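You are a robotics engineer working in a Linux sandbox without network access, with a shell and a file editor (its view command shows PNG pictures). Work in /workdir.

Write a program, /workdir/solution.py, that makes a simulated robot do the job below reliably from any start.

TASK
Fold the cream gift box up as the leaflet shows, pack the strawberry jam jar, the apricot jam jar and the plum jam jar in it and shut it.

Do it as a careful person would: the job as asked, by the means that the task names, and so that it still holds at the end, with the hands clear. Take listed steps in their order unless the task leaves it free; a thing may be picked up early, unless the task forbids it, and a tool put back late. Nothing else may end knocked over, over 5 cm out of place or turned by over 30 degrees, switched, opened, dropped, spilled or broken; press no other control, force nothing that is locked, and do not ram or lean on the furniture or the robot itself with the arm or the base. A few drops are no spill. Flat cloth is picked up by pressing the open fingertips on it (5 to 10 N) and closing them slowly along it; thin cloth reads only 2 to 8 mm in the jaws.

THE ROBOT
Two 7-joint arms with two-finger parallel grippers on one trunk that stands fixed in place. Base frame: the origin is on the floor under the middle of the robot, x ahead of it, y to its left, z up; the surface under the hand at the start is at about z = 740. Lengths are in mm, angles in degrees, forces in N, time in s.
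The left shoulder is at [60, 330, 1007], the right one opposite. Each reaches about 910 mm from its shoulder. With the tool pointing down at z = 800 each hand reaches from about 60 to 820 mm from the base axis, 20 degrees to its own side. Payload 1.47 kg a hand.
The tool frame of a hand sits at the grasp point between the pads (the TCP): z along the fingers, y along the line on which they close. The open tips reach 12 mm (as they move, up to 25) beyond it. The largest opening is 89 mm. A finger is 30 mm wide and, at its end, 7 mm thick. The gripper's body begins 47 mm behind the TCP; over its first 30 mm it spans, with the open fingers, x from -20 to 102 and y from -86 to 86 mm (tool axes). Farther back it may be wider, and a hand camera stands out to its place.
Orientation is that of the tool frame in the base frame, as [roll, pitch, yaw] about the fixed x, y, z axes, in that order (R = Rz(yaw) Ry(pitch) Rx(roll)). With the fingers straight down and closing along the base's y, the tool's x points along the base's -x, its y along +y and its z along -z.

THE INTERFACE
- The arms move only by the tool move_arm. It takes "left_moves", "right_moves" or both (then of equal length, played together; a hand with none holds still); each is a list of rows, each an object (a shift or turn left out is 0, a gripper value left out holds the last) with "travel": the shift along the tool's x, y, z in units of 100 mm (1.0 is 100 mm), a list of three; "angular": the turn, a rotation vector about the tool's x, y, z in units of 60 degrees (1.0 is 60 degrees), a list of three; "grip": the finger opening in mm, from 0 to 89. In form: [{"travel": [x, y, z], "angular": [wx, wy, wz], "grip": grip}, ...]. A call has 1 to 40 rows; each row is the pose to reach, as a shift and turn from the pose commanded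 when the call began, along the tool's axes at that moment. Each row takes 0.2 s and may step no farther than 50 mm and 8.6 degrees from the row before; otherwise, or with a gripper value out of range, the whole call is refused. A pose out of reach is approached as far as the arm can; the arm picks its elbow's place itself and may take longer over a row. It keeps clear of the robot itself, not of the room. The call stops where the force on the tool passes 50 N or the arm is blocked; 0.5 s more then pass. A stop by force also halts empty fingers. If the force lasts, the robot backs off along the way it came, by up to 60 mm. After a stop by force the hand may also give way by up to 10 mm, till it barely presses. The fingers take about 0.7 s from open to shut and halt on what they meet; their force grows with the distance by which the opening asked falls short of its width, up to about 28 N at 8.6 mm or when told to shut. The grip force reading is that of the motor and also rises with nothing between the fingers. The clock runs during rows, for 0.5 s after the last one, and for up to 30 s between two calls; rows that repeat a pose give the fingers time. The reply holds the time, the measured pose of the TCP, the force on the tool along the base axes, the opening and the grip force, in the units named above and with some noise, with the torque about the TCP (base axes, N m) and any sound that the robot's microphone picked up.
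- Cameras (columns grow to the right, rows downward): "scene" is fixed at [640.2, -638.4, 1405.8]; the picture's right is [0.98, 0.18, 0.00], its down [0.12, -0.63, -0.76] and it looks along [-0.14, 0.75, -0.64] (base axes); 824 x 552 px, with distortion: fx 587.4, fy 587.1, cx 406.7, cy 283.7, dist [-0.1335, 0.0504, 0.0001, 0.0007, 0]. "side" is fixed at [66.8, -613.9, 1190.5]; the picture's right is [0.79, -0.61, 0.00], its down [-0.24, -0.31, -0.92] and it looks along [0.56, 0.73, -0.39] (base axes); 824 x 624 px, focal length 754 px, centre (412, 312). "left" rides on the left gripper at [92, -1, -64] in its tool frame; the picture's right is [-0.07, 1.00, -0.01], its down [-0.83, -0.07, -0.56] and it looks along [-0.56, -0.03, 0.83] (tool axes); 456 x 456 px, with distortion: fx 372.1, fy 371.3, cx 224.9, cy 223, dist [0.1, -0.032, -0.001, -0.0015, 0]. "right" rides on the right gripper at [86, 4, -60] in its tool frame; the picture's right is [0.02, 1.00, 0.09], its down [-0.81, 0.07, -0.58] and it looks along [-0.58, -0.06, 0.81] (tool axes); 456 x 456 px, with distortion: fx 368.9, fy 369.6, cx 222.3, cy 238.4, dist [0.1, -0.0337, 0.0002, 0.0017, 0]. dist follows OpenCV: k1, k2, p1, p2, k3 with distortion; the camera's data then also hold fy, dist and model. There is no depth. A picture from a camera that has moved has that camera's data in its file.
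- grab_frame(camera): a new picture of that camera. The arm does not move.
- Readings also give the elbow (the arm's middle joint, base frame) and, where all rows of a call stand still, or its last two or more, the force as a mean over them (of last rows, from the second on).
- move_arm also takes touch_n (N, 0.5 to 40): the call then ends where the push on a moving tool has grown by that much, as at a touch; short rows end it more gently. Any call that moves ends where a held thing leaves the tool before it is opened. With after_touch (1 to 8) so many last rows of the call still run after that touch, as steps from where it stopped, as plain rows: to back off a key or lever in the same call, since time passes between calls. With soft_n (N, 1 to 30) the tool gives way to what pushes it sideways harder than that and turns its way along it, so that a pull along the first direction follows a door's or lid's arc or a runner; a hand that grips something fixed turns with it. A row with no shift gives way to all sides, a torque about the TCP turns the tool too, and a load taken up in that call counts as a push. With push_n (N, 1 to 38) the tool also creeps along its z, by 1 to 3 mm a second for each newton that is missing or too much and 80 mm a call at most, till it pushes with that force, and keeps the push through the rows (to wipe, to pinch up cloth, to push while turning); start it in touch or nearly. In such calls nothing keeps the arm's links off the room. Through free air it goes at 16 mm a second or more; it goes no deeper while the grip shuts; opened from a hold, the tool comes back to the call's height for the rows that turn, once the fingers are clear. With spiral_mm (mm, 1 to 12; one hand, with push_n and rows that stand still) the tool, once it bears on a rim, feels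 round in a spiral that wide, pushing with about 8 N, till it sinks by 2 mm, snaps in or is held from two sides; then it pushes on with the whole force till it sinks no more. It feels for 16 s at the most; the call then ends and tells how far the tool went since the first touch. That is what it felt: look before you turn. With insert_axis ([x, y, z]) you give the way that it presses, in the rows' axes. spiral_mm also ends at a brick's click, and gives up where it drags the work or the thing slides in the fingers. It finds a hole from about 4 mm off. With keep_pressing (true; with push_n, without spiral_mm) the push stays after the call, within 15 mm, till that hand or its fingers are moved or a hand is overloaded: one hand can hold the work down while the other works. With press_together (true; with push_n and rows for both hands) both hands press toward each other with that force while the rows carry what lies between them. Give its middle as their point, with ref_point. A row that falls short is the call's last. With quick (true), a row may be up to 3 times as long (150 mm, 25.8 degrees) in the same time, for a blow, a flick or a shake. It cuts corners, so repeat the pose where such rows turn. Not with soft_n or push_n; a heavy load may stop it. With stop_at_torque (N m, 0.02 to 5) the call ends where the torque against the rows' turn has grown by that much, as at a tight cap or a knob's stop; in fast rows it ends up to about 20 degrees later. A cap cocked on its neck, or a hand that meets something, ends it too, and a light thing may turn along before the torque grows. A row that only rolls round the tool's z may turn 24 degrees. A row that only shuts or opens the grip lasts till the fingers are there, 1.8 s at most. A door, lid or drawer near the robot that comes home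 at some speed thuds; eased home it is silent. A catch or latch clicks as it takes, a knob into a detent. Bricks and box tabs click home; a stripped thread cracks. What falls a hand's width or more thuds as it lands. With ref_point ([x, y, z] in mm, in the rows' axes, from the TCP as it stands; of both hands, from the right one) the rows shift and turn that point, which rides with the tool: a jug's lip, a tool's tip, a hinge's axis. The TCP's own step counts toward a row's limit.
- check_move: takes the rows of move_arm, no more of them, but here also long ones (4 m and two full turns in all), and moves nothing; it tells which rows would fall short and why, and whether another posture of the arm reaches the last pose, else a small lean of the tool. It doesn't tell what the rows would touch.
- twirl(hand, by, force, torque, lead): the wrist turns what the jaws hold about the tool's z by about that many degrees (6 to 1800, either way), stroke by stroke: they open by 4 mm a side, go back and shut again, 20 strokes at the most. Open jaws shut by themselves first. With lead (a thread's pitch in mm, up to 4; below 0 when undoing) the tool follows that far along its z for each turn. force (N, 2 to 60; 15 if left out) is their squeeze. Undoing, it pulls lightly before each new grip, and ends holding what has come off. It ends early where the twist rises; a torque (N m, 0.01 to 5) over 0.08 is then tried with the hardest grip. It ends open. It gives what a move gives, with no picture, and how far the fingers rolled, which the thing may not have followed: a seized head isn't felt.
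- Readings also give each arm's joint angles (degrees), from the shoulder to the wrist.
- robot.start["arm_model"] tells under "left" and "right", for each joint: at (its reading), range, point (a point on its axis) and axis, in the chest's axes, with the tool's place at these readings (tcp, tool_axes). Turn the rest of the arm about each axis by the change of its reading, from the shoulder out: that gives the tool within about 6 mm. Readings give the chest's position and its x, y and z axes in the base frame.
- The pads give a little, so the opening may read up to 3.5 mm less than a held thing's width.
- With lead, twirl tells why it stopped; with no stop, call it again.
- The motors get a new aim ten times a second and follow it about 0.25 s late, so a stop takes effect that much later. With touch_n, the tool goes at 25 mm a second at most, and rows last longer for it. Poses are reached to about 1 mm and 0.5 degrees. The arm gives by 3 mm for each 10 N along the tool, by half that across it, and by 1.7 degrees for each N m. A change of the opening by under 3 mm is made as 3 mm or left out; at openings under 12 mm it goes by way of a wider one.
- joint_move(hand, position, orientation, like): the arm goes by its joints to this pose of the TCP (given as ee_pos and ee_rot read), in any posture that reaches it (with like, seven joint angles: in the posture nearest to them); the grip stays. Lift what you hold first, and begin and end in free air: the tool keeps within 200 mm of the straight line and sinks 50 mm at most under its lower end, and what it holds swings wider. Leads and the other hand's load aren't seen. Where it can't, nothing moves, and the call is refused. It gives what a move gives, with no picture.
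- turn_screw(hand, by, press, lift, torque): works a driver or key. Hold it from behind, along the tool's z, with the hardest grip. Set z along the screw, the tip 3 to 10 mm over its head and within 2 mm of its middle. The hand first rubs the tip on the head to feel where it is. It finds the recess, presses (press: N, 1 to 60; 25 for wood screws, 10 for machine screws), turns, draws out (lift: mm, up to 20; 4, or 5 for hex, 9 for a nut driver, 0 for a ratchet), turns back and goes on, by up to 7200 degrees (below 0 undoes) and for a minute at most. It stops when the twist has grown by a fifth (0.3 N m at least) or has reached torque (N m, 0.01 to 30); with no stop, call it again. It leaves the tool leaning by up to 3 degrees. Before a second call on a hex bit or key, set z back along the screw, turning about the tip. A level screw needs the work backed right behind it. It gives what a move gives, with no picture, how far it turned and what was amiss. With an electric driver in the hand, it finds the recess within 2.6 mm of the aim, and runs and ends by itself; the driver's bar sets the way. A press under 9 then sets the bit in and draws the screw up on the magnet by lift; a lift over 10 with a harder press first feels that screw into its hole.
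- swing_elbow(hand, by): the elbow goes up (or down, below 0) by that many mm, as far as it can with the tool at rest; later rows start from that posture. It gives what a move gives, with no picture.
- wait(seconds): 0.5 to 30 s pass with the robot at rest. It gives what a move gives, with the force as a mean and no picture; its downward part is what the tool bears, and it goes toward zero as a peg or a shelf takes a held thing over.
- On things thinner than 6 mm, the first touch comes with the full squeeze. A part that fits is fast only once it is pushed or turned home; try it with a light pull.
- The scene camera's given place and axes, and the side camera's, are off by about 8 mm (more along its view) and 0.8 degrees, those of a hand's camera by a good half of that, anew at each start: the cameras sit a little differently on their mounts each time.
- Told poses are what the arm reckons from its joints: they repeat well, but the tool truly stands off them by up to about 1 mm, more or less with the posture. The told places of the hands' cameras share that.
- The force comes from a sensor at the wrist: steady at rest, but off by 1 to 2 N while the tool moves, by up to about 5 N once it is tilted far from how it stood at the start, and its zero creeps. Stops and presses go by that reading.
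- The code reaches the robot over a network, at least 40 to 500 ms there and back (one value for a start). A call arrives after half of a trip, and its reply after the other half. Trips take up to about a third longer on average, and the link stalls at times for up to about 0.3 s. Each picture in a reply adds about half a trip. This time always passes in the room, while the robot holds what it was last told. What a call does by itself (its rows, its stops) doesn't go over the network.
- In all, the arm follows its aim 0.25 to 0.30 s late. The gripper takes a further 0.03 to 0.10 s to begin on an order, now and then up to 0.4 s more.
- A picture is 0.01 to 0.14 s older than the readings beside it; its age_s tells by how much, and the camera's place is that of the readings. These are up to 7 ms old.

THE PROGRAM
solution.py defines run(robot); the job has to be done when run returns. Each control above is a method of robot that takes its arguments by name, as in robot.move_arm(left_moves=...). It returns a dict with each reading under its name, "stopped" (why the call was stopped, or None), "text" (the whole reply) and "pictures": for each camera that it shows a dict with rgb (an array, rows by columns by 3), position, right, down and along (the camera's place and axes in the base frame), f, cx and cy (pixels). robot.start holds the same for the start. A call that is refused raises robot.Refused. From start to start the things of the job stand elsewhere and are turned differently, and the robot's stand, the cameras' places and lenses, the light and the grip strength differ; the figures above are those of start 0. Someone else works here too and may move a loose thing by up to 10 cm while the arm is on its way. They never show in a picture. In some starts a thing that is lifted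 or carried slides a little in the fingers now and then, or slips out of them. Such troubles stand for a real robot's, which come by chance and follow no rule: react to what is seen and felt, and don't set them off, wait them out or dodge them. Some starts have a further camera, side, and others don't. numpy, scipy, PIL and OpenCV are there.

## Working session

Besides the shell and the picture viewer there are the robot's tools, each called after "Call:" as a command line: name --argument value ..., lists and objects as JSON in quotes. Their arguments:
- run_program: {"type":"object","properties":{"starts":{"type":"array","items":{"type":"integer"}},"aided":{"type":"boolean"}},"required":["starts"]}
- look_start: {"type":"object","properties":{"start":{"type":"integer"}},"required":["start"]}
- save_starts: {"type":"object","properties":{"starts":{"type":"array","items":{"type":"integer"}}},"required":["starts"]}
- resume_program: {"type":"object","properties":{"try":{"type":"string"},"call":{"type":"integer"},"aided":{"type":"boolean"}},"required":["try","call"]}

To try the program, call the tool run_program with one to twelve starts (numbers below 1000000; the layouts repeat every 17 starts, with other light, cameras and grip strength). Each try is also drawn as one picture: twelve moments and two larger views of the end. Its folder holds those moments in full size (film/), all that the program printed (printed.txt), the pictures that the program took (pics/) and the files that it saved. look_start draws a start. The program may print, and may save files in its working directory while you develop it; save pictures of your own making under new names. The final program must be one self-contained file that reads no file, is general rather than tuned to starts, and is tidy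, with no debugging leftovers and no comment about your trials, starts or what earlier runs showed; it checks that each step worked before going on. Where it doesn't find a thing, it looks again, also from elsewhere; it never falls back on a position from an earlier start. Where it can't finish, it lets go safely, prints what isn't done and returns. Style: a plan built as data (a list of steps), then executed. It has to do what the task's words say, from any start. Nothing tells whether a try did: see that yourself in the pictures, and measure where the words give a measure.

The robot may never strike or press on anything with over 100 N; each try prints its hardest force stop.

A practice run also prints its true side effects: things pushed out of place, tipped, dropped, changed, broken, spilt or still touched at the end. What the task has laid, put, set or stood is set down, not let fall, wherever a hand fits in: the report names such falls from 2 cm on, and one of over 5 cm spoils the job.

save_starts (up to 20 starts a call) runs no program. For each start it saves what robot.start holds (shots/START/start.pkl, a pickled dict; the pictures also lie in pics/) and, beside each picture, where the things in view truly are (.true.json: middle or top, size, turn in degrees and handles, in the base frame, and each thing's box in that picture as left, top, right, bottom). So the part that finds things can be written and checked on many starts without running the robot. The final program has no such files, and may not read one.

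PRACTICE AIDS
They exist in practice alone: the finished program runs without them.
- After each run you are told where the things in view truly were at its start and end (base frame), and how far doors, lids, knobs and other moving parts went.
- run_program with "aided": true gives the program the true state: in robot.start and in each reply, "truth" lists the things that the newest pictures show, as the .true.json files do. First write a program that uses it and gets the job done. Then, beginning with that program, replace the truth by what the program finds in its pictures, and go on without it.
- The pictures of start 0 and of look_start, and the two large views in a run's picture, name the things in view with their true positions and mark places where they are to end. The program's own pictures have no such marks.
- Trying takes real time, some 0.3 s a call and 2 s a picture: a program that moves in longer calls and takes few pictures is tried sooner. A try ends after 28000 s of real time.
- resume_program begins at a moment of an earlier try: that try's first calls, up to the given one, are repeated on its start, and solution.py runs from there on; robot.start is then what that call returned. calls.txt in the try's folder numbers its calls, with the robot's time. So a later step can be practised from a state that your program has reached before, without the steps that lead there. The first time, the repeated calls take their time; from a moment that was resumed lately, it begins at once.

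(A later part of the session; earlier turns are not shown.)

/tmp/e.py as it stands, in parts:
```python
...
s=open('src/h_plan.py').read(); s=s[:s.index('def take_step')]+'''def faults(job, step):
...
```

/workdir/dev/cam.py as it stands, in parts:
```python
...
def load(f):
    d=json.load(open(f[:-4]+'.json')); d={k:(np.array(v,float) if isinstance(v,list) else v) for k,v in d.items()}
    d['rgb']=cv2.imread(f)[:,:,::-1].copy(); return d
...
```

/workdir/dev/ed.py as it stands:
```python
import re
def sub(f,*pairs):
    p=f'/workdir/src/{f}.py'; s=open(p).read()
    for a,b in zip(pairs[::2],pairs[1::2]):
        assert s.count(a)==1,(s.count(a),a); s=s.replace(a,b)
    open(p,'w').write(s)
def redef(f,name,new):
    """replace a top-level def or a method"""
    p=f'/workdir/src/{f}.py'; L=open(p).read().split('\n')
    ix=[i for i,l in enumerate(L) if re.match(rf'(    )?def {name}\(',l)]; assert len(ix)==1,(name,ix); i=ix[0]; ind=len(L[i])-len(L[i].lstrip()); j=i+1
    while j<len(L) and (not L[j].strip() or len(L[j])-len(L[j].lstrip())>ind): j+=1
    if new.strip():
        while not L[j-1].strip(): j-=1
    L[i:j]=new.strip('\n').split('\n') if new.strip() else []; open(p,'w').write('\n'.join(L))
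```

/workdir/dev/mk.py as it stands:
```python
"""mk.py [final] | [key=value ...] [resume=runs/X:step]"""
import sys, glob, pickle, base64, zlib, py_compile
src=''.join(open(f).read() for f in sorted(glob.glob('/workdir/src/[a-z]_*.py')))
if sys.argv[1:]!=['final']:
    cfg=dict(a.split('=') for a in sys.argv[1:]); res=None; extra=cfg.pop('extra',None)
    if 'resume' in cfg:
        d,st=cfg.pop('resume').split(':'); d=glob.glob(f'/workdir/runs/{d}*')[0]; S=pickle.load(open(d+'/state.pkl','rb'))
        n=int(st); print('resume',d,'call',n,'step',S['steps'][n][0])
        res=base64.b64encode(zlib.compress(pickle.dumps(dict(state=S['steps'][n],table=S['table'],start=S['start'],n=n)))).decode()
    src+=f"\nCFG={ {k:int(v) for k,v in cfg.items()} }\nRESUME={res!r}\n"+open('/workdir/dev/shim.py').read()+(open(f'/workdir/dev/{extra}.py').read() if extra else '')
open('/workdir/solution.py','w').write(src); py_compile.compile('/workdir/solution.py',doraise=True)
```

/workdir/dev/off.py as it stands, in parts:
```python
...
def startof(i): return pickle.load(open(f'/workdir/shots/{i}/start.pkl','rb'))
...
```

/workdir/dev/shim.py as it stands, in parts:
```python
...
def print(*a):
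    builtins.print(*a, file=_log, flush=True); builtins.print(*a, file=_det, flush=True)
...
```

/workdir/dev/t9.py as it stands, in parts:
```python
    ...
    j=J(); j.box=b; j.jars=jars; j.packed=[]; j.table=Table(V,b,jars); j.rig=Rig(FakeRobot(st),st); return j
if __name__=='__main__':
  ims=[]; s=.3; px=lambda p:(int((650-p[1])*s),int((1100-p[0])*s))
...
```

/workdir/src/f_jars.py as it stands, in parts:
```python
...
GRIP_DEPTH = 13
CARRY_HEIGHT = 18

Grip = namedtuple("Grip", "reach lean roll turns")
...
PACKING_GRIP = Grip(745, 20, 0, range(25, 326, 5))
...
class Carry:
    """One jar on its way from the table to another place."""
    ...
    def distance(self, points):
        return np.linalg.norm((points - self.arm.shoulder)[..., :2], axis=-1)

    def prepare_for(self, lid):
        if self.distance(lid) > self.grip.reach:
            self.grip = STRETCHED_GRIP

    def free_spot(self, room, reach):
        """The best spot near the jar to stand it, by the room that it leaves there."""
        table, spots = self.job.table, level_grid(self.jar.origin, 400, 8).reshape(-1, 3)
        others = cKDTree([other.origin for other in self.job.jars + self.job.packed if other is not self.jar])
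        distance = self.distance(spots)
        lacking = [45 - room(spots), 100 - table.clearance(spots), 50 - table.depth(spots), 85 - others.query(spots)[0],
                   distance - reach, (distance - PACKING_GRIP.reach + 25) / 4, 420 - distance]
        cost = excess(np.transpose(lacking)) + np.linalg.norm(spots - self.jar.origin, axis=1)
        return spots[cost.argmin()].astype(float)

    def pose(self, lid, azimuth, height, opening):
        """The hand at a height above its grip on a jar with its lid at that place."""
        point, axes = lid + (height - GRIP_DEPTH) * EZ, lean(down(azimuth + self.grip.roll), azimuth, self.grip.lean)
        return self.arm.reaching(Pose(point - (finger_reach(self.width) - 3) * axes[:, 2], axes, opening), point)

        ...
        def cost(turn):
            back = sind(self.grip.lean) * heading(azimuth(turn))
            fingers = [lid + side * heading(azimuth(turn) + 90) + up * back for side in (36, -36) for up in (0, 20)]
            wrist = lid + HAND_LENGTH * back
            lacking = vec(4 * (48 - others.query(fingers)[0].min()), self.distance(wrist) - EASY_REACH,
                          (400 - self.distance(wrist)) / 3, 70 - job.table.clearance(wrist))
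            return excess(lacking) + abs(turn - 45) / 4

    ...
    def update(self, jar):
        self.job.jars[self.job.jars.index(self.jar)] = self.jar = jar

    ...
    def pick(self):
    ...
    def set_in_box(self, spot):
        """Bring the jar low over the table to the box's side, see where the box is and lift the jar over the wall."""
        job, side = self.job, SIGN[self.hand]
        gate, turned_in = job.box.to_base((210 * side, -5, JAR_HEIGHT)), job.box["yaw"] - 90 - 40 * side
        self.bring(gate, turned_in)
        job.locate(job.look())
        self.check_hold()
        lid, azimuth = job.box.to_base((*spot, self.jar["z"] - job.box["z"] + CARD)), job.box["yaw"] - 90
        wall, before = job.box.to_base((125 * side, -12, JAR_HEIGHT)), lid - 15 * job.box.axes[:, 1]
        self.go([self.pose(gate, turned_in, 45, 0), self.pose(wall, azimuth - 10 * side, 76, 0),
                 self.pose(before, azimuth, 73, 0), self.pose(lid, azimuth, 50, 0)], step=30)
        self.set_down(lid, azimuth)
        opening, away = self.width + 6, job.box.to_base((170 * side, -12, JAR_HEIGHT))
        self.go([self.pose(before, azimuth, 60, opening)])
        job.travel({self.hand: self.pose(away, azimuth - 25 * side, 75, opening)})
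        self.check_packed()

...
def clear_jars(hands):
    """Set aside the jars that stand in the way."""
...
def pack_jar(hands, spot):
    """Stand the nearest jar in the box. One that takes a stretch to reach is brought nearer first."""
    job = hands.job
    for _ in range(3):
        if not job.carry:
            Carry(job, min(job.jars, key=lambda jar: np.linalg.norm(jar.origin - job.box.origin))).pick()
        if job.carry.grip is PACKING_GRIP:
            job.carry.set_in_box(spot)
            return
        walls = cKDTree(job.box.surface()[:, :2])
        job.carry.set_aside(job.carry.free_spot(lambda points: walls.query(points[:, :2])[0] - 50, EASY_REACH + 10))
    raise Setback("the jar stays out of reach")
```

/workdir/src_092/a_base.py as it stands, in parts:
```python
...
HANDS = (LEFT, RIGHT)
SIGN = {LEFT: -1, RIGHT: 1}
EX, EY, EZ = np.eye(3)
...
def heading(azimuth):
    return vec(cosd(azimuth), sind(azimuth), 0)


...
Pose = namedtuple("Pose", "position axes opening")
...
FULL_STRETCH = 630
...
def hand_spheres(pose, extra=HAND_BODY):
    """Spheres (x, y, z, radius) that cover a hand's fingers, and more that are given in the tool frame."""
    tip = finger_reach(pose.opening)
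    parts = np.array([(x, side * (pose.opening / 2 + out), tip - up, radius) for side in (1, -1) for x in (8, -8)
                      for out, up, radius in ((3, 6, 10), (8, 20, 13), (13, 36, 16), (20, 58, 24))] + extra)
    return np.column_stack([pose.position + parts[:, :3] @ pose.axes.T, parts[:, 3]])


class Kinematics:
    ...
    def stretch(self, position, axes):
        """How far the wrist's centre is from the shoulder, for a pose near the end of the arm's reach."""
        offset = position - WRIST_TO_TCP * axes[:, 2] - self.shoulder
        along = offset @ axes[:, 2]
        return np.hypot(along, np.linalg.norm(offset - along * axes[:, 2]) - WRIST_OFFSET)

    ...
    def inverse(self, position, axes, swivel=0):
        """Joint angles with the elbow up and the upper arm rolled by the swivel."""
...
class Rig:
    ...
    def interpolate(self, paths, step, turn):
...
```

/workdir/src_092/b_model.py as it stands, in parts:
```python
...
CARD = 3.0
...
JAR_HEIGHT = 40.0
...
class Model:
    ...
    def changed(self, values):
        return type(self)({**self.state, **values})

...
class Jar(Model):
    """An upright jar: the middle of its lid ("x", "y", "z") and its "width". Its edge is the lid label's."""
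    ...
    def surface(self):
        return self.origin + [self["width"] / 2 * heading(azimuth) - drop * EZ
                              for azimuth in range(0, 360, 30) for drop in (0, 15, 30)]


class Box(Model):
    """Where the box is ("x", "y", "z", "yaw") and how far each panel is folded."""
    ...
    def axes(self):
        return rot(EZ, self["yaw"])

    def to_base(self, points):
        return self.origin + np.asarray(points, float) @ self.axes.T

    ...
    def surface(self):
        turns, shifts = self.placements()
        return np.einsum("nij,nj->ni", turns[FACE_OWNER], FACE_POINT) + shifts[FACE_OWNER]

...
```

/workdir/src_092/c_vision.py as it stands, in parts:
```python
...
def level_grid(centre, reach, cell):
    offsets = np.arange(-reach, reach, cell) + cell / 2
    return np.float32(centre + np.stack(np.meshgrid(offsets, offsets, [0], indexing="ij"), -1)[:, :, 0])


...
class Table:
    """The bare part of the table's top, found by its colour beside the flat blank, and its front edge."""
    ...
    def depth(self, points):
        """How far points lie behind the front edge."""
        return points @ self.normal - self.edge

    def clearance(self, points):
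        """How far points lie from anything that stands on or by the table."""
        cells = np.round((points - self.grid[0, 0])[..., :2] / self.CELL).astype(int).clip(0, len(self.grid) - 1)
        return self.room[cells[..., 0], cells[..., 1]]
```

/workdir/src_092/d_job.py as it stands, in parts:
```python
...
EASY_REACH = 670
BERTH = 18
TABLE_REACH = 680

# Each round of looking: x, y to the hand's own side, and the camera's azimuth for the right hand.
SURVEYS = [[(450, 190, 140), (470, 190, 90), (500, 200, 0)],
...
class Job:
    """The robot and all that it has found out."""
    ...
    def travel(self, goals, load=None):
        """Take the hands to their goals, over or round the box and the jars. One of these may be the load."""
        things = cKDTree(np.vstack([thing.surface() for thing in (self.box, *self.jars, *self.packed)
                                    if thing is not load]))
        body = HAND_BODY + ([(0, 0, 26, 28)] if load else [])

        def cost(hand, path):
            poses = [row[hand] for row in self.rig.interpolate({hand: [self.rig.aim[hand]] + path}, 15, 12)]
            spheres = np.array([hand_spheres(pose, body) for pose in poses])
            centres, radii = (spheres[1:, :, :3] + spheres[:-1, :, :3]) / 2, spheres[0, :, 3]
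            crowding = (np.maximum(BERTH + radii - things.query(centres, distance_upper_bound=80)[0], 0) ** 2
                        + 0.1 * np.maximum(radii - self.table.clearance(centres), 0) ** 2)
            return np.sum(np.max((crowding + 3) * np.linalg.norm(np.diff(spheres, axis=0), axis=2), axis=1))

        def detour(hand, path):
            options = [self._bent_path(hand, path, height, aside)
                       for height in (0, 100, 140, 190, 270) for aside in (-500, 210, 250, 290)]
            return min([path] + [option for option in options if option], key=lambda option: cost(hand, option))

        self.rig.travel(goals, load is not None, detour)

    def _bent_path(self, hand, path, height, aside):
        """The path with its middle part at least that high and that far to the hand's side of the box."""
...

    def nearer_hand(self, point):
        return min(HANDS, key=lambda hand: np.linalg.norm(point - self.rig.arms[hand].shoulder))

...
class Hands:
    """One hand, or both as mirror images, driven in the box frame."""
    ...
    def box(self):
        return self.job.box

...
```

```bash
cd /workdir && cat src/e_prepare.py; cat dev/off.py | head -80; ls dev
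```

```text
# ---------------------------------------------------------------- steps: getting ready

HAND_LENGTH = 272
CRAMPED_REACH = 280
BLANK_MIDDLE = vec(0, 50, 0)
FOLLOWS = 0.8

# Circles (X, Y, radius) that the blank and the low parts of the hands need, and the left wrist by the wall.
ROOM = np.array([(side * x, y, radius) for side in (1, -1) for x, y, radius in (
    (0, 50, 170), (50, 250, 40), (90, 185, 60), (170, 0, 140), (265, 0, 65), (235, 110, 65), (235, -110, 65))])
WRIST_ROOM = np.array([(-380, 0, 65), (-350, 118, 70)])
# Points that must lie on the table.
FOOTING = np.array([(-184, -50, 0), (150, -50, 0), (93, -60, 0), (-93, -60, 0)])
# The farthest and nearest places of the wrists.
WRISTS = {LEFT: np.array([(-100, 0, 260), (-60, -74, 280), (-295, 118, 216), (-277, 123, 166), (-218, 54, 380),
                         (-330, -118, 216)]),
          RIGHT: np.array([(32, 213, 352), (230, 238, 200), (295, 118, 216), (-35, 110, 470), (330, -118, 216)])}


def survey(hands):
    """Find the blank, the jars and the free table, and roughly how the cameras sit."""
    job = hands.job
    views, trouble = job.look(), "the blank was not found"
    for stops in SURVEYS:
        views += job.look_around(stops)
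        guess = Box({"x": 520, "y": -60, "z": 740, "yaw": 0})
        box = search_place(search_place(guess, views[:8], 372, 180, 12), views, 24, 6, 4)
        for camera, mount in job.mounts.items():
            mount[:] = 0
            aim_camera(box, views, camera)
        job.box = fit(box, views, {"x": 20, "y": 20, "z": 10, "yaw": 5}, job.mounts, (14, 10, 8, 5, 3, 2))
        if agreement(job.box, views)[1] < 0.7:
            continue
        job.box = box = fit(feel_table(job), views, {"x": 20, "y": 20, "z": 0.05, "yaw": 5}, job.mounts)
        like = Jar({"x": box["x"], "y": box["y"], "z": box["z"] + JAR_HEIGHT, "width": JAR_WIDTH})
        job.jars = [fit(jar, views, {"x": 5, "y": 5, "z": 3, "width": 3}, windows=(4, 3, 2, 2))
                    for jar in find_jars(views, box, like, TABLE_REACH)]
        if len(job.jars) == 3:
            size = {name: np.median([jar[name] for jar in job.jars]) for name in ("z", "width")}
            job.jars = [jar.changed(size) for jar in job.jars]
            job.table = Table(views, box, job.jars)
            job.work_place = choose_work_place(job)
            return
        trouble = f"only {len(job.jars)} jars were found"
    raise Setback(trouble)


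def feel_table(job):
    """The blank at its true height, found by touching it."""
    hand = job.nearer_hand(job.box.origin)
    above = job.rig.aim[hand]._replace(position=job.box.origin + 300 * EZ)

    def over(height):
        return {hand: [above._replace(position=job.box.origin + (height + finger_reach(89)) * EZ)]}

    job.rig.travel({hand: above})
    job.rig.move(over(20), rest=1)
    touched = job.rig.move(over(-18), step=1.6, touch_n=3)
    level = job.rig.pose(hand).position[2] - finger_reach(89) - CARD
    job.rig.move(over(250))
    if not touched:
        raise Setback("the table was not where it seemed to be")
    return job.box.changed({"z": level})


def excess(values):
    return np.sum(np.maximum(values, 0) ** 2, axis=-1)


def choose_work_place(job):
    """Where the blank has the table under it, room around it and both hands in reach."""
    origins = level_grid(vec(520, -60, job.box["z"]), 300, 5).reshape(-1, 1, 3)
    room, options = np.vstack([ROOM, WRIST_ROOM]), []
    for yaw in range(-150, -29, 2):
        def placed(points):
            return origins + points @ rot(EZ, yaw).T

        reach = np.hstack([np.linalg.norm(placed(WRISTS[hand]) - job.rig.arms[hand].shoulder, axis=2)
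                           for hand in HANDS])
        cost = (excess(room[:, 2] - job.table.clearance(placed(room)))
                + 10 * excess(12 - job.table.depth(placed(FOOTING)))
                + (excess(reach - EASY_REACH) + excess(CRAMPED_REACH - reach)) / 4
                + (yaw + 90) ** 2 + 0.01 * np.sum((origins[:, 0, :2] - (450, -60)) ** 2, axis=1))
        options.append((cost.min(), yaw, *origins[cost.argmin(), 0, :2].tolist()))
    _, yaw, x, y = min(options)
    return job.box.changed({"x": x, "y": y, "yaw": yaw})


def way_to_go(start, goal):
    """The shift of the blank's middle and the turn about it that take it from start to goal."""
    return (goal.to_base(BLANK_MIDDLE) - start.to_base(BLANK_MIDDLE)) * (1, 1, 0), wrap(goal["yaw"] - start["yaw"])


def slid(blank, shift, turn):
    x, y, _ = blank.to_base(BLANK_MIDDLE) + shift - rot(EZ, blank["yaw"] + turn) @ BLANK_MIDDLE
    return blank.changed({"x": x, "y": y, "yaw": wrap(blank["yaw"] + turn)})


def room_to_spare(job, points):
    """How far points lie from the blank on its way and from the room needed for folding it."""
    shift, turn = way_to_go(job.box, job.work_place)
    swept = np.vstack([slid(job.box, shift * min(t, 1), turn * max(t - 1, 0)).to_base(CUT_POINT[::4])
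                       for t in np.linspace(0, 2, 41)])
    centres = job.work_place.to_base(ROOM)[:, :2]
    return np.minimum(cKDTree(swept[:, :2]).query(points[:, :2])[0] - 15,
                      np.min(np.linalg.norm(points[:, None, :2] - centres, axis=2) - ROOM[:, 2], axis=1))


def slide_stroke(hands, shift, turn):
    """Slide the blank under the fingertips. They stand on its nearer side, or at last on that with farther to go."""
    job, box, goal = hands.job, hands.box, slid(hands.box, shift, turn)
    side = np.sign(slid(box, shift / 2, turn / 2).from_base(job.rig.arms[hands.name].shoulder)[0])
    point, axes = vec(122 * side, 0, CARD), FROM_MIDDLE if side > 0 else FROM_SIDE
    if np.linalg.norm(shift) < 30 and abs(turn) < 12:
        point = max(point, MIRROR_X @ point, key=lambda spot: np.linalg.norm(goal.to_base(spot) - box.to_base(spot)))
    hands.fly(point + 100 * EZ, axes, 85)
    level = hands.touch(point + EZ, axes, 85)
    shares = np.linspace(0, 1 / FOLLOWS, 9)
    path = [swung(point + (level - CARD - 5) * EZ, axes, BLANK_MIDDLE, EZ, share * turn) for share in shares]
    hands.go([(place + share * shift @ box.axes, turned, 85) for share, (place, turned) in zip(shares, path)],
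             step=10, turn=4, rest=1)
    hands.shift((0, 0, 100), step=25)
    job.box = goal.changed({"z": box["z"] + level - CARD})
    hands.fly((0, 40, 240), axes, 85)


def slide_blank(hands):
    """Bring the blank to the work place: first its middle, then its turn."""
    job = hands.job
    job.travel({LEFT: Pose(vec(520, 290, 1020), down(160), 89)})
    for stroke in range(14):
        views = job.look()
        job.locate(views, search=30)
        job.track_jars(views)
        if room_to_spare(job, np.array([jar.origin for jar in job.jars])).min() < 12:
            raise Setback("a jar stands in the way")
        shift, turn = way_to_go(job.box, job.work_place)
        distance = np.linalg.norm(shift)
        if stroke and distance < 8 + stroke / 2 and abs(turn) < 2.5 + stroke / 6:
            return
        most = 30 if distance < 45 else 6
        slide_stroke(hands, shift * min(1, 90 / max(distance, 1)), np.clip(turn, -most, most))
    raise Setback("the blank does not follow the hand")


def calibrate(hands):
    """See the flat blank from all sides, to learn exactly how the cameras sit."""
    job = hands.job
    views = []
    for point, azimuth, cameras in (((190, -30, 220), -130, None), ((160, 110, 200), 90, HANDS),
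                                    ((150, 20, 50), 20, HANDS), ((200, 0, 170), 0, None)):
        hands.fly(point, down(azimuth), 89)
        views += job.look(cameras)
    job.box = fit(job.box, views, {"x": 5, "y": 5, "z": 0.05, "yaw": 2}, job.mounts, (10, 6, 4, 3, 2, 2))
"""offline helpers"""
import glob, json, pickle, time, sys, os
src=''.join(open(f).read() for f in sorted(glob.glob('/workdir/src/[a-z]_*.py')))
exec(compile(src,'all','exec'))
np.set_printoptions(precision=2,suppress=True,linewidth=200)
def loadpic(f):
    d=json.load(open(f[:-4]+'.json')); d['rgb']=cv2.imread(f)[:,:,::-1].copy(); return d
class FakeRobot:
    def __init__(s,start): s.start=start
def startof(i): return pickle.load(open(f'/workdir/shots/{i}/start.pkl','rb'))
def truthof(i):
    T={}
    for f in glob.glob(f'/workdir/shots/{i}/pics/*.true.json'):
        d=json.load(open(f)); d=d['things'] if isinstance(d,dict) else d
        for t in d: T[t['name']]=t
    return T
def truebox(T):
    t=T['cream gift box']; ys=[]
    for k,o in (('front wall',180),('back wall',0),('right outer wall',90),('left outer wall',-90),('lid',0)):
        if 'cream gift box '+k in T:
            a=T['cream gift box '+k]['axis']; ys.append(t['yaw']+wrap(azimuth_of(a)+o-t['yaw']))
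    s=dict(x=t['centre'][0],y=t['centre'][1],z=(sum(t['foot_top_z'])+t['centre'][2])/3-1.5,yaw=np.mean(ys+[t['yaw']]))
    s.update({k[15:]:v['now'] for k,v in T.items() if 'now' in v and k.startswith('cream')}); return Box(s)
def survey46(i):
    st=startof(i); rig=Rig(FakeRobot(st),st); mounts={c:np.zeros(6) for c in ('left','right','scene','side')}; V=[]
    poses=((340,200,180),(470,190,90),(480,190,0),(330,330,-90)); k=0
    for f in sorted(glob.glob(f'/workdir/runs/046_start{i}/pics/*.png')):
        c=f[:-4].split('_')[-1]
        if '000_' in f: rig.reply=st
        else:
            x,y,az=poses[min(3,k//2)]; k+=1; r=dict(st)
            for h in HANDS:
                p,R=vec(x,-SIGN[h]*y,1060),down(az*SIGN[h]); r[h+'_ee_pos']=p; r[h+'_ee_rot']=Rotation.from_matrix(R).as_euler('xyz',degrees=True); r[h+'_joint angles']=rig.arms[h].inverse(p,R)
            rig.reply=r
        V.append(View(c,loadpic(f),robot_spheres(rig,c),mounts[c]))
    return V,mounts
def overlay(box,view,sc=1,window=3):
    im=cv2.resize(view.rgb[:,:,::-1].astype(np.uint8),None,fx=sc,fy=sc,interpolation=cv2.INTER_CUBIC); o=visible_outline(box,view)
    if len(o.index):
        off,cl=match_edges(view,o,window)
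        for p,d,c in zip(o.pixels,off,cl): cv2.circle(im,tuple(np.round(((p+.5)*sc-.5)*8).astype(int).tolist()),8,(0,160,0) if abs(d)<1.5 and c>.3 else (0,0,255),-1,cv2.LINE_AA,3)
    return im
def montage(ims,cols,name='out',h=None):
    if h: ims=[cv2.resize(i,None,fx=h/i.shape[0],fy=h/i.shape[0],interpolation=cv2.INTER_AREA) for i in ims]
    rows=[ims[i:i+cols] for i in range(0,len(ims),cols)]
    W=max(sum(i.shape[1] for i in r) for r in rows); M=np.zeros((sum(max(i.shape[0] for i in r) for r in rows),W,3),np.uint8); y=0
    for r in rows:
        x=0
        for i in r: M[y:y+i.shape[0],x:x+i.shape[1]]=i; x+=i.shape[1]
        y+=max(i.shape[0] for i in r)
    cv2.imwrite(f'/workdir/dev/v/{name}.png',M)
def pose4(b): return vec(b['x'],b['y'],b['z'],b['yaw'])
def startviews(i):
    st=startof(i); rig=Rig(FakeRobot(st),st); M={c:np.zeros(6) for c in st['pictures']}
    return [View(c,p,robot_spheres(rig,c),M[c]) for c,p in st['pictures'].items()],M
def picfiles(run):
    calls=[int(l.split()[0]) for l in open(run+'/calls.txt') if 'grab_frame' in l]
    fs=sorted(glob.glob(run+'/pics/*.png'),key=lambda f:int(os.path.basename(f).split('_')[0]))
    return dict(zip(calls[::-1],fs[::-1]))
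def locs(run):
    for d in sorted(glob.glob(f'/workdir/runs/{run}'+('' if 'start' in run else '*'))):
        if not os.path.exists(d+'/locs.pkl'): continue
        F=picfiles(d)
        for l in pickle.load(open(d+'/locs.pkl','rb')):
            l['run']=os.path.basename(d); l['V']=lambda l=l,F=F:[View(c,loadpic(F[n]),sp,m.copy()) for c,n,sp,m in l['views'] if F[n].endswith(c+'.png') or 1/0]
            yield l
def views_of(run,a,b,mounts=None):
    d=glob.glob(f'/workdir/runs/{run}')[0]; S=pickle.load(open(d+'/state.pkl','rb')); F=picfiles(d); st={**startof(0),**S['start']}; rig=Rig(FakeRobot(st),st); V=[]
    if mounts is None: mounts=S['steps'][max(n for n in S['steps'] if n<=a or n==min(S['steps']))][1]['mounts']
    for n in sorted(F):
        if a<=n<=b:
            t=[x for x in S['trace'] if x[0]<n][-1][1]; rig.reply={f'{h}_{k}':v for h in HANDS for k,v in zip(('joint angles','elbow','ee_pos','ee_rot','grip_width'),t[h])}
            c=F[n][:-4].split('_')[-1]; V.append(View(c,loadpic(F[n]),robot_spheres(rig,c),mounts[c]))
    return V,mounts,rig
def survey_off(run):
    V,M,rig=views_of(run,0,22); guess=Box({"x": 520, "y": -60, "z": 740, "yaw": 0})
    box = search_place(search_place(guess, V[:8], 372, 180, 12), V, 24, 6, 4)
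    for c in M: aim_camera(box,V,c)
    return fit(box, V, {"x": 20, "y": 20, "z": 10, "yaw": 5}, M, (14, 10, 8, 5, 3, 2, 2, 2)),V,M,rig
agr.py
cam.py
d.sh
dedupe.py
e1.py
e2.py
e3.py
e4.py
e5.py
e6.py
earstat.py
ed.py
el.py
f.sh
final_092.py
g.sh
j3.py
k2.py
k3.py
k4.py
k5.py
kin.py
l.sh
lay.pkl
lg.sh
lib0.py
log.sh
mk.py
mk.sh
mont.py
names.py
off.py
ov.py
ovs.py
prim.py
rollstat.py
s1.py
shim.py
sm.py
t1.py
t10.py
t11.py
t12.py
t13.py
t14.py
t15.py
t16.py
t17.py
t18.py
t19.py
t2.py
t20.py
t21.py
t22.py
t23.py
t24.py
t25.py
t26.py
t27.py
t28.py
t3.py
t4.py
t5.py
t6.py
t7.py
t8.py
t9.py
v
work.pkl
x1.py
x2.py
x_ear.py
x_split.py
x_tuck.py
```

```bash
cd /workdir && grep -n "class Table" -A75 src/c_vision.py; grep -n "def level_grid" -A8 src/*.py; grep -n "def surface" -A10 src/b_model.py
```

```text
275:class Table:
276-    """The bare part of the table's top, found by its colour beside the flat blank, and its front edge."""
277-
278-    CELL, REACH = 5, 800
279-
280-    def __init__(self, views, box, jars):
281-        self.grid = grid = level_grid(box.origin, self.REACH, self.CELL)
282-        covered = box.hides(box.origin + 1e5 * EZ, grid.reshape(-1, 3), margin=8).reshape(grid.shape[:2])
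283-        beside = ndimage.binary_dilation(covered, iterations=6) & ~covered
284-        wood = self._like_colour(views, beside) & ~covered
285-        for jar in jars:
286-            covered |= np.linalg.norm((grid - jar.origin)[..., :2], axis=2) < 45
287-        wood = ndimage.binary_opening(wood, iterations=2)
288-        parts, _ = ndimage.label(ndimage.binary_closing(wood | covered, iterations=1))
289-        bare = ndimage.binary_fill_holes(parts == parts[len(grid) // 2, len(grid) // 2])
290-        self.normal, self.edge = self._front_edge(grid[bare & wood])
291-        free = (bare | (self.depth(grid) < 25)) & (grid[..., 0] > ROBOT_FRONT)
292-        self.room = self.CELL * ndimage.distance_transform_edt(ndimage.binary_closing(free, iterations=6))
293-
294-    def _like_colour(self, views, reference):
295-        votes = np.zeros(reference.shape)
296-        for camera in {view.camera for view in views}:
297-            tops = [top_view(view, self.grid) for view in views if view.camera == camera]
298-            tints = [np.log(cv2.GaussianBlur(rgb, (0, 0), 0.7) + 5) @ TINT for rgb, _ in tops]
299-            samples = np.vstack([tint[shown & reference] for tint, (_, shown) in zip(tints, tops)])
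300-            if len(samples) > 100:
301-                for tint, (_, shown) in zip(tints, tops):
302-                    alike = np.linalg.norm(tint - np.median(samples, axis=0), axis=2) < 0.17
303-                    votes += shown * (alike - 0.45)
304-        return votes > 0
305-
306-    @staticmethod
307-    def _front_edge(cells):
308-        """The line that faces the robot and at which the cells begin most abruptly."""
309-        lines = []
310-        for azimuth in range(-70, 71):
311-            before = np.cumsum(np.histogram(cells @ heading(azimuth), 1000, (0, 1000))[0])
312-            rise = before[40:] - 3 * before[20:-20] + 2 * before[:-40]
313-            lines.append((rise.max(), azimuth, rise.argmax() + 20))
314-        _, azimuth, distance = max(lines)
315-        return heading(azimuth), distance - TABLE_RIM
316-
317-    def depth(self, points):
318-        """How far points lie behind the front edge."""
319-        return points @ self.normal - self.edge
320-
321-    def clearance(self, points):
322-        """How far points lie from anything that stands on or by the table."""
323-        cells = np.round((points - self.grid[0, 0])[..., :2] / self.CELL).astype(int).clip(0, len(self.grid) - 1)
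324-        return self.room[cells[..., 0], cells[..., 1]]
src/c_vision.py:227:def level_grid(centre, reach, cell):
src/c_vision.py-228-    offsets = np.arange(-reach, reach, cell) + cell / 2
src/c_vision.py-229-    return np.float32(centre + np.stack(np.meshgrid(offsets, offsets, [0], indexing="ij"), -1)[:, :, 0])
src/c_vision.py-230-
src/c_vision.py-231-
src/c_vision.py-232-def top_view(view, grid, box=None):
src/c_vision.py-233-    """The picture laid on a level grid of points, and where it shows them."""
src/c_vision.py-234-    points = grid[2::4, 2::4]
src/c_vision.py-235-    shown = view.shows(points)
121:    def surface(self):
122-        return self.origin + [self["width"] / 2 * heading(azimuth) - drop * EZ
123-                              for azimuth in range(0, 360, 30) for drop in (0, 15, 30)]
124-
125-
126-class Box(Model):
127-    """Where the box is ("x", "y", "z", "yaw") and how far each panel is folded."""
128-
129-    @property
130-    def axes(self):
131-        return rot(EZ, self["yaw"])
--
157:    def surface(self):
158-        turns, shifts = self.placements()
159-        return np.einsum("nij,nj->ni", turns[FACE_OWNER], FACE_POINT) + shifts[FACE_OWNER]
160-
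161-    def cut_edges(self, eye):
162-        """Points of the cut edges on the faces turned to the eye, their normals and those of the faces.
163-
164-        The lid's edges are creases, which show only from outside and once they are folded.
165-        """
166-        turns, shifts = self.placements()
167-        turns = turns[CUT_OWNER]
```

```bash
cd /workdir/dev && cat > carry.py <<'EOF'
"""offline: how high and how near the carried jars go"""
from off import *
import multiprocessing as mp
class R:
    Refused=ValueError
    def __init__(s,start): s.start=start
def mkjob(S,st):
    base={**startof(0),**S['start']}; job=Job(R(base)); rig=job.rig
    job.box=Box(st['box']); job.work_place=Box(st['work']); job.jars=[Jar(j) for j in st['jars']]; job.packed=[Jar(j) for j in st['packed']]; job.rolled=st['rolled']
    job.table=Table.__new__(Table); job.table.__dict__.update(S['table']); rig.aim={h:Pose(*p) for h,p in st['aim'].items()}
    rig.pose=lambda h: rig.aim[h]._replace(opening=max(rig.aim[h].opening,42))
    rig.joints=lambda h: rig.arms[h].inverse(*rig.aim[h][:2]); rig.tend_posture=lambda *a:None
    job.rows=[]
    def move(paths,step=40,turn=8,rest=0,loaded=False,**o):
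        rows=rig.interpolate(paths,5,3); job.rows+=rows; rig.aim.update(rows[-1])
    rig.move=move; job.look=lambda *a:[]; job.locate=lambda *a,**k:None; job.find_jar_again=lambda jar,*a:jar.changed({})
    return job
OUT=[]
_bring=Carry.bring
def bring(self,lid,az):
    job=self.job; job.rows=[]; a=job.rig.aim[self.hand]; j=self.jar
    ring=np.array([j.origin+CARRY_HEIGHT*EZ+21.5*heading(t)-d*EZ for t in range(0,360,20) for d in (0,20,40)]); loc=(ring-a.position)@a.axes
    t0=time.process_time(); _bring(self,lid,az); dt=time.process_time()-t0
    poses=[r[self.hand] for r in job.rows]; P=np.array([p.position+loc@p.axes.T for p in poses]); C=P.mean(1)
    oth=np.vstack([o.origin+[r*heading(t)-d*EZ for t in range(0,360,15) for r,d in ((21.5,0),(21.5,10),(21.5,20),(12,0))] for o in job.jars+job.packed if o is not j]); s=job.box.surface(); oth=np.vstack([oth,s[s[:,2]>job.box['z']+10]]); T=cKDTree(oth)
    sp=np.array([hand_spheres(p._replace(opening=42)) for p in poses])
    OUT.append(dict(run=job.name,rolled=bool(job.rolled),high=C[:,2].max()-20-job.box['z'],low=P[...,2].min()-job.box['z'],near=T.query(P)[0].min(),near0=min(T.query(P[0])[0].min(),T.query(P[-1])[0].min()),hand=(T.query(sp[...,:3])[0]-sp[...,3]).min(),hand0=(T.query(sp[[0,-1],:,:3])[0]-sp[0,:,3]).min(),length=np.linalg.norm(np.diff(C,axis=0),axis=1).sum(),direct=np.linalg.norm(C[0]-C[-1]),depth=job.table.depth(C).min(),depth0=job.table.depth(C[[0,-1]]).min(),clear=job.table.clearance(C).min(),clear0=job.table.clearance(C[[0,-1]]).min(),stretch=max(self.arm.stretch(*p[:2]) for p in poses),dt=dt))
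Carry.bring=bring
def one(arg):
    d,seed=arg; OUT.clear(); S=pickle.load(open(d+'/state.pkl','rb')); rng=np.random.default_rng(seed)
    steps=[S['steps'][n] for n in sorted(S['steps'])]
    for which in (0,1):
        c=[st for i,st in steps if (i==1 if which==0 else i==27)]
        if not c: continue
        job=mkjob(S,c[0]); job.name=f'{os.path.basename(d)}/{seed}'
        if seed:
            k=rng.integers(3)
            for _ in range(50):
                p=job.jars[k].origin+rng.uniform(50,100)*heading(rng.uniform(0,360))
                if min(np.linalg.norm(p-o.origin) for o in job.jars if o is not job.jars[k])>60 and job.table.clearance(p)>50 and job.table.depth(p)>35 and cKDTree(job.box.surface()[:,:2]).query(p[:2])[0]>40:
                    job.jars[k]=job.jars[k].changed(dict(x=p[0],y=p[1])); break
        H=Hands(job,*HANDS)
        try:
            if which==0: clear_jars(H)
            else:
                for spot in ((0,24),(35,-16),(-35,-16)): pack_jar(H,spot)
        except Setback as e: print(job.name,which,e)
    return list(OUT)
if __name__=='__main__':
    runs=sorted(glob.glob('/workdir/runs/079_*')+glob.glob('/workdir/runs/091_*')+glob.glob('/workdir/runs/09[3-9]_*'))
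    runs=[r for r in runs if os.path.exists(r+'/state.pkl')]
    with mp.Pool(os.cpu_count()) as p: res=sum(p.map(one,[(d,s) for d in runs for s in range(int(sys.argv[1]))]),[])
    for rolled in (False,True):
        r=[x for x in res if x['rolled']==rolled]
        print('packing' if rolled else 'clearing',len(r),'high>45:',sum(x['high']>45 for x in r),'near<5',sum(x['near']<5 for x in r),'mean length',np.mean([x['length'] for x in r]).round(),'dt',np.mean([x['dt'] for x in r]).round(2))
    bad=[x for x in res if x['high']>45 and len(sys.argv)>2 or x['near']<min(8,x['near0']-1) or x['hand']<min(0,x['hand0']-2) or x['depth']<min(25,x['depth0']-3) or x['clear']<min(50,x['clear0']-5) or x['stretch']>645 or x['low']<6]
    print(len(bad))
    for x in bad[:25]: print({k:(round(float(v)) if not isinstance(v,(str,bool)) else v) for k,v in x.items()})
EOF
nproc; time OMP_NUM_THREADS=1 python3 carry.py 5
```

```text
2
clearing 182 high>45: 40 near<5 0 mean length 147.0 dt 0.04
packing 275 high>45: 21 near<5 0 mean length 204.0 dt 0.04
0
real	0m45.729s
user	1m27.356s
sys	0m0.255s
```

```bash
cd /workdir/dev && python3 - <<'EOF'
import sys; sys.path.insert(0,'/workdir/dev')
from ed import *
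sub('d_job','''        things = cKDTree(np.vstack([thing.surface() for thing in (self.box, *self.jars, *self.packed)
                                    if thing is not load]))
''','''        points = np.vstack([thing.surface() for thing in (self.box, *self.jars, *self.packed) if thing is not load])
        things = cKDTree(points[points[:, 2] > self.box["z"] + 3 * CARD] if load else points)
''','''            options = [self._bent_path(hand, path, height, aside)
                       for height in (0, 100, 140, 190, 270) for aside in (-500, 210, 250, 290)]
            return min([path] + [option for option in options if option], key=lambda option: cost(hand, option))
''','''            options = [self._bent_path(hand, path, height, aside)
                       for height in (0, 100, 140, 190, 270) for aside in (-500, 210, 250, 290)]
            if load:
                options += [self._low_path(hand, path, shift) for shift in level_grid(0, 165, 30).reshape(-1, 3)]
            return min([path] + [option for option in options if option], key=lambda option: cost(hand, option))
''','''            return np.sum(np.max((crowding + 3) * np.linalg.norm(np.diff(spheres, axis=0), axis=2), axis=1))
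''','''            lengths = np.linalg.norm(np.diff(spheres, axis=0), axis=2)
            may_fall_far = bool(load) and spheres[:, -1, 2].max() > load["z"] + CARRY_HEIGHT
            return np.sum(np.max((crowding + 3) * lengths, axis=1)) + HIGH_LOAD_COST * may_fall_far
''','''    def nearer_hand(''','''    def _low_path(self, hand, path, shift):
        """The path with its middle part shifted along the table, if that is over the table and in reach."""
        middle = [pose._replace(position=pose.position + shift) for pose in path[:-1]]
        if any(self.table.depth(position) < 40 or self.rig.arms[hand].stretch(position, axes) > FULL_STRETCH + 5
               for position, axes, _ in middle):
            return None
        return middle + path[-1:]

    def nearer_hand(''','''BERTH = 18
''','''BERTH = 18
CARRY_HEIGHT = 18
HIGH_LOAD_COST = 12000
''','''One of these may be the load."""''','''A jar that is the load stays low."""''')
sub('f_jars','CARRY_HEIGHT = 18\n','')
EOF
grep -n "^CARD" ../src/*.py; time OMP_NUM_THREADS=1 python3 carry.py 8 x
```

```text
../src/b_model.py:5:CARD = 3.0
clearing 292 high>45: 3 near<5 0 mean length 131.0 dt 0.14
packing 445 high>45: 8 near<5 0 mean length 197.0 dt 0.16
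20
{'run': '079_start26/2', 'rolled': False, 'high': 16, 'low': 15, 'near': 18, 'near0': 38, 'hand': 8, 'hand0': 25, 'length': 363, 'direct': 151, 'depth': 68, 'depth0': 131, 'clear': 20, 'clear0': 100, 'stretch': 371, 'dt': 0}
{'run': '079_start26/3', 'rolled': False, 'high': 16, 'low': 15, 'near': 13, 'near0': 38, 'hand': 4, 'hand0': 27, 'length': 363, 'direct': 151, 'depth': 68, 'depth0': 131, 'clear': 20, 'clear0': 100, 'stretch': 371, 'dt': 0}
{'run': '079_start26/4', 'rolled': False, 'high': 16, 'low': 15, 'near': 16, 'near0': 38, 'hand': 6, 'hand0': 26, 'length': 363, 'direct': 151, 'depth': 68, 'depth0': 131, 'clear': 20, 'clear0': 100, 'stretch': 371, 'dt': 0}
{'run': '079_start26/7', 'rolled': False, 'high': 16, 'low': 15, 'near': 15, 'near0': 37, 'hand': 6, 'hand0': 27, 'length': 363, 'direct': 151, 'depth': 68, 'depth0': 131, 'clear': 20, 'clear0': 100, 'stretch': 371, 'dt': 0}
{'run': '079_start27/0', 'rolled': False, 'high': 16, 'low': 16, 'near': 14, 'near0': 38, 'hand': 1, 'hand0': 24, 'length': 351, 'direct': 245, 'depth': 45, 'depth0': 45, 'clear': 46, 'clear0': 103, 'stretch': 605, 'dt': 0}
{'run': '079_start27/1', 'rolled': False, 'high': 57, 'low': 16, 'near': 18, 'near0': 40, 'hand': 24, 'hand0': 24, 'length': 381, 'direct': 308, 'depth': 45, 'depth0': 45, 'clear': 103, 'clear0': 103, 'stretch': 622, 'dt': 0}
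{'run': '079_start32/1', 'rolled': False, 'high': 57, 'low': 19, 'near': 16, 'near0': 33, 'hand': 20, 'hand0': 20, 'length': 227, 'direct': 156, 'depth': 69, 'depth0': 69, 'clear': 124, 'clear0': 124, 'stretch': 600, 'dt': 0}
{'run': '079_start32/7', 'rolled': False, 'high': 97, 'low': 19, 'near': 30, 'near0': 30, 'hand': 21, 'hand0': 21, 'length': 331, 'direct': 180, 'depth': 67, 'depth0': 67, 'clear': 96, 'clear0': 96, 'stretch': 602, 'dt': 0}
{'run': '091_start34/5', 'rolled': True, 'high': 94, 'low': 18, 'near': 41, 'near0': 84, 'hand': 39, 'hand0': 39, 'length': 479, 'direct': 272, 'depth': 81, 'depth0': 86, 'clear': 149, 'clear0': 149, 'stretch': 548, 'dt': 0}
{'run': '091_start34/7', 'rolled': True, 'high': 144, 'low': 18, 'near': 26, 'near0': 27, 'hand': 17, 'hand0': 22, 'length': 495, 'direct': 248, 'depth': 86, 'depth0': 86, 'clear': 188, 'clear0': 188, 'stretch': 591, 'dt': 0}
{'run': '091_start39/0', 'rolled': True, 'high': 94, 'low': 18, 'near': 27, 'near0': 43, 'hand': 26, 'hand0': 26, 'length': 384, 'direct': 209, 'depth': 171, 'depth0': 171, 'clear': 104, 'clear0': 105, 'stretch': 453, 'dt': 0}
{'run': '091_start39/1', 'rolled': False, 'high': 18, 'low': 17, 'near': 23, 'near0': 26, 'hand': 16, 'hand0': 16, 'length': 206, 'direct': 141, 'depth': 164, 'depth0': 164, 'clear': 45, 'clear0': 95, 'stretch': 397, 'dt': 0}
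{'run': '091_start39/2', 'rolled': True, 'high': 18, 'low': 18, 'near': 9, 'near0': 42, 'hand': -2, 'hand0': 28, 'length': 467, 'direct': 210, 'depth': 171, 'depth0': 171, 'clear': 81, 'clear0': 101, 'stretch': 491, 'dt': 0}
{'run': '091_start39/3', 'rolled': True, 'high': 94, 'low': 18, 'near': 27, 'near0': 43, 'hand': 26, 'hand0': 26, 'length': 384, 'direct': 209, 'depth': 171, 'depth0': 171, 'clear': 104, 'clear0': 105, 'stretch': 453, 'dt': 0}
{'run': '091_start39/6', 'rolled': True, 'high': 18, 'low': 18, 'near': 5, 'near0': 94, 'hand': -15, 'hand0': -15, 'length': 306, 'direct': 193, 'depth': 171, 'depth0': 171, 'clear': 98, 'clear0': 102, 'stretch': 434, 'dt': 0}
{'run': '091_start47/1', 'rolled': True, 'high': 94, 'low': 18, 'near': 35, 'near0': 59, 'hand': 21, 'hand0': 22, 'length': 409, 'direct': 221, 'depth': 163, 'depth0': 166, 'clear': 103, 'clear0': 103, 'stretch': 434, 'dt': 0}
{'run': '091_start50/0', 'rolled': True, 'high': 94, 'low': 18, 'near': 46, 'near0': 94, 'hand': 36, 'hand0': 39, 'length': 467, 'direct': 257, 'depth': 86, 'depth0': 86, 'clear': 89, 'clear0': 89, 'stretch': 522, 'dt': 0}
{'run': '091_start50/4', 'rolled': True, 'high': 94, 'low': 18, 'near': 46, 'near0': 67, 'hand': 36, 'hand0': 39, 'length': 467, 'direct': 257, 'depth': 86, 'depth0': 86, 'clear': 89, 'clear0': 89, 'stretch': 522, 'dt': 0}
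{'run': '091_start50/5', 'rolled': True, 'high': 94, 'low': 18, 'near': 46, 'near0': 94, 'hand': 36, 'hand0': 39, 'length': 467, 'direct': 257, 'depth': 86, 'depth0': 86, 'clear': 89, 'clear0': 89, 'stretch': 522, 'dt': 0}
{'run': '091_start50/6', 'rolled': True, 'high': 20, 'low': 18, 'near': 5, 'near0': 94, 'hand': 4, 'hand0': 7, 'length': 385, 'direct': 253, 'depth': 86, 'depth0': 86, 'clear': 111, 'clear0': 123, 'stretch': 509, 'dt': 0}
real	1m58.071s
user	3m47.040s
sys	0m0.292s
```

```bash
cd /workdir/dev && python3 - <<'EOF'
import sys; sys.path.insert(0,'/workdir/dev')
from ed import *
sub('d_job','''        """The path with its middle part shifted along the table, if that is over the table and in reach."""
''','''        """The path with its middle part shifted sideways, if that is over the free table and in reach."""
''','''        if any(self.table.depth(position) < 40 or self.rig.arms[hand].stretch(position, axes) > FULL_STRETCH + 5
               for position, axes, _ in middle):
''','''        if any(self.table.depth(position) < 40 or self.table.clearance(position) < 90
               or self.rig.arms[hand].stretch(position, axes) > FULL_STRETCH + 5 for position, axes, _ in middle):
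''')
sub('f_jars','''        """The best spot near the jar to stand it, by the room that it leaves there."""
''','''        """The best spot near the jar to stand it, by the room that it leaves there and on its way."""
''','''        distance = self.distance(spots)
''','''        distance, ways = self.distance(spots), np.linspace(self.jar.origin, spots, 12)[1:]
''','''                   distance - reach, (distance - PACKING_GRIP.reach + 25) / 4, 420 - distance]
''','''                   distance - reach, (distance - PACKING_GRIP.reach + 25) / 4, 420 - distance,
                   (62 - others.query(ways)[0].min(axis=0)) / 3]
''','''        gate, turned_in = job.box.to_base((210 * side, -5, JAR_HEIGHT)), job.box["yaw"] - 90 - 40 * side
''','''        gate, turned_in = self.gate(), job.box["yaw"] - 90 - 40 * side
''','''    def prepare_for(self, lid):''','''    def gate(self):
        """The place beside the box from which the jar is lifted in."""
        return self.job.box.to_base((210 * SIGN[self.hand], -5, JAR_HEIGHT))

    def prepare_for(self, lid):''','''            Carry(job, min(job.jars, key=lambda jar: np.linalg.norm(jar.origin - job.box.origin))).pick()
''','''            carries = [Carry(job, jar) for jar in job.jars]
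            min(carries, key=lambda carry: np.linalg.norm(carry.jar.origin - carry.gate())).pick()
''')
EOF
time OMP_NUM_THREADS=1 python3 carry.py 8 x
```

```text
clearing 292 high>45: 3 near<5 0 mean length 126.0 dt 0.12
packing 445 high>45: 0 near<5 0 mean length 193.0 dt 0.14
4
{'run': '079_start27/0', 'rolled': False, 'high': 16, 'low': 16, 'near': 7, 'near0': 43, 'hand': -2, 'hand0': 27, 'length': 252, 'direct': 246, 'depth': 51, 'depth0': 51, 'clear': 96, 'clear0': 96, 'stretch': 594, 'dt': 0}
{'run': '079_start27/1', 'rolled': False, 'high': 57, 'low': 16, 'near': 18, 'near0': 40, 'hand': 24, 'hand0': 24, 'length': 381, 'direct': 308, 'depth': 45, 'depth0': 45, 'clear': 103, 'clear0': 103, 'stretch': 622, 'dt': 0}
{'run': '079_start32/1', 'rolled': False, 'high': 57, 'low': 19, 'near': 17, 'near0': 33, 'hand': 21, 'hand0': 21, 'length': 219, 'direct': 148, 'depth': 81, 'depth0': 81, 'clear': 121, 'clear0': 121, 'stretch': 600, 'dt': 0}
{'run': '079_start32/7', 'rolled': False, 'high': 97, 'low': 19, 'near': 30, 'near0': 30, 'hand': 16, 'hand0': 16, 'length': 338, 'direct': 193, 'depth': 45, 'depth0': 45, 'clear': 96, 'clear0': 96, 'stretch': 597, 'dt': 0}
real	1m54.519s
user	3m40.616s
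sys	0m0.355s
```

```bash
cd /workdir && python3 dev/mk.py && cat runs/092_start17013/printed.txt
```

```text
Could not fold the left back ear in: stopped in row 4 (left hand): the arm was blocked; the commanded pose is now the measured one.
The box is folded, packed and shut.
```

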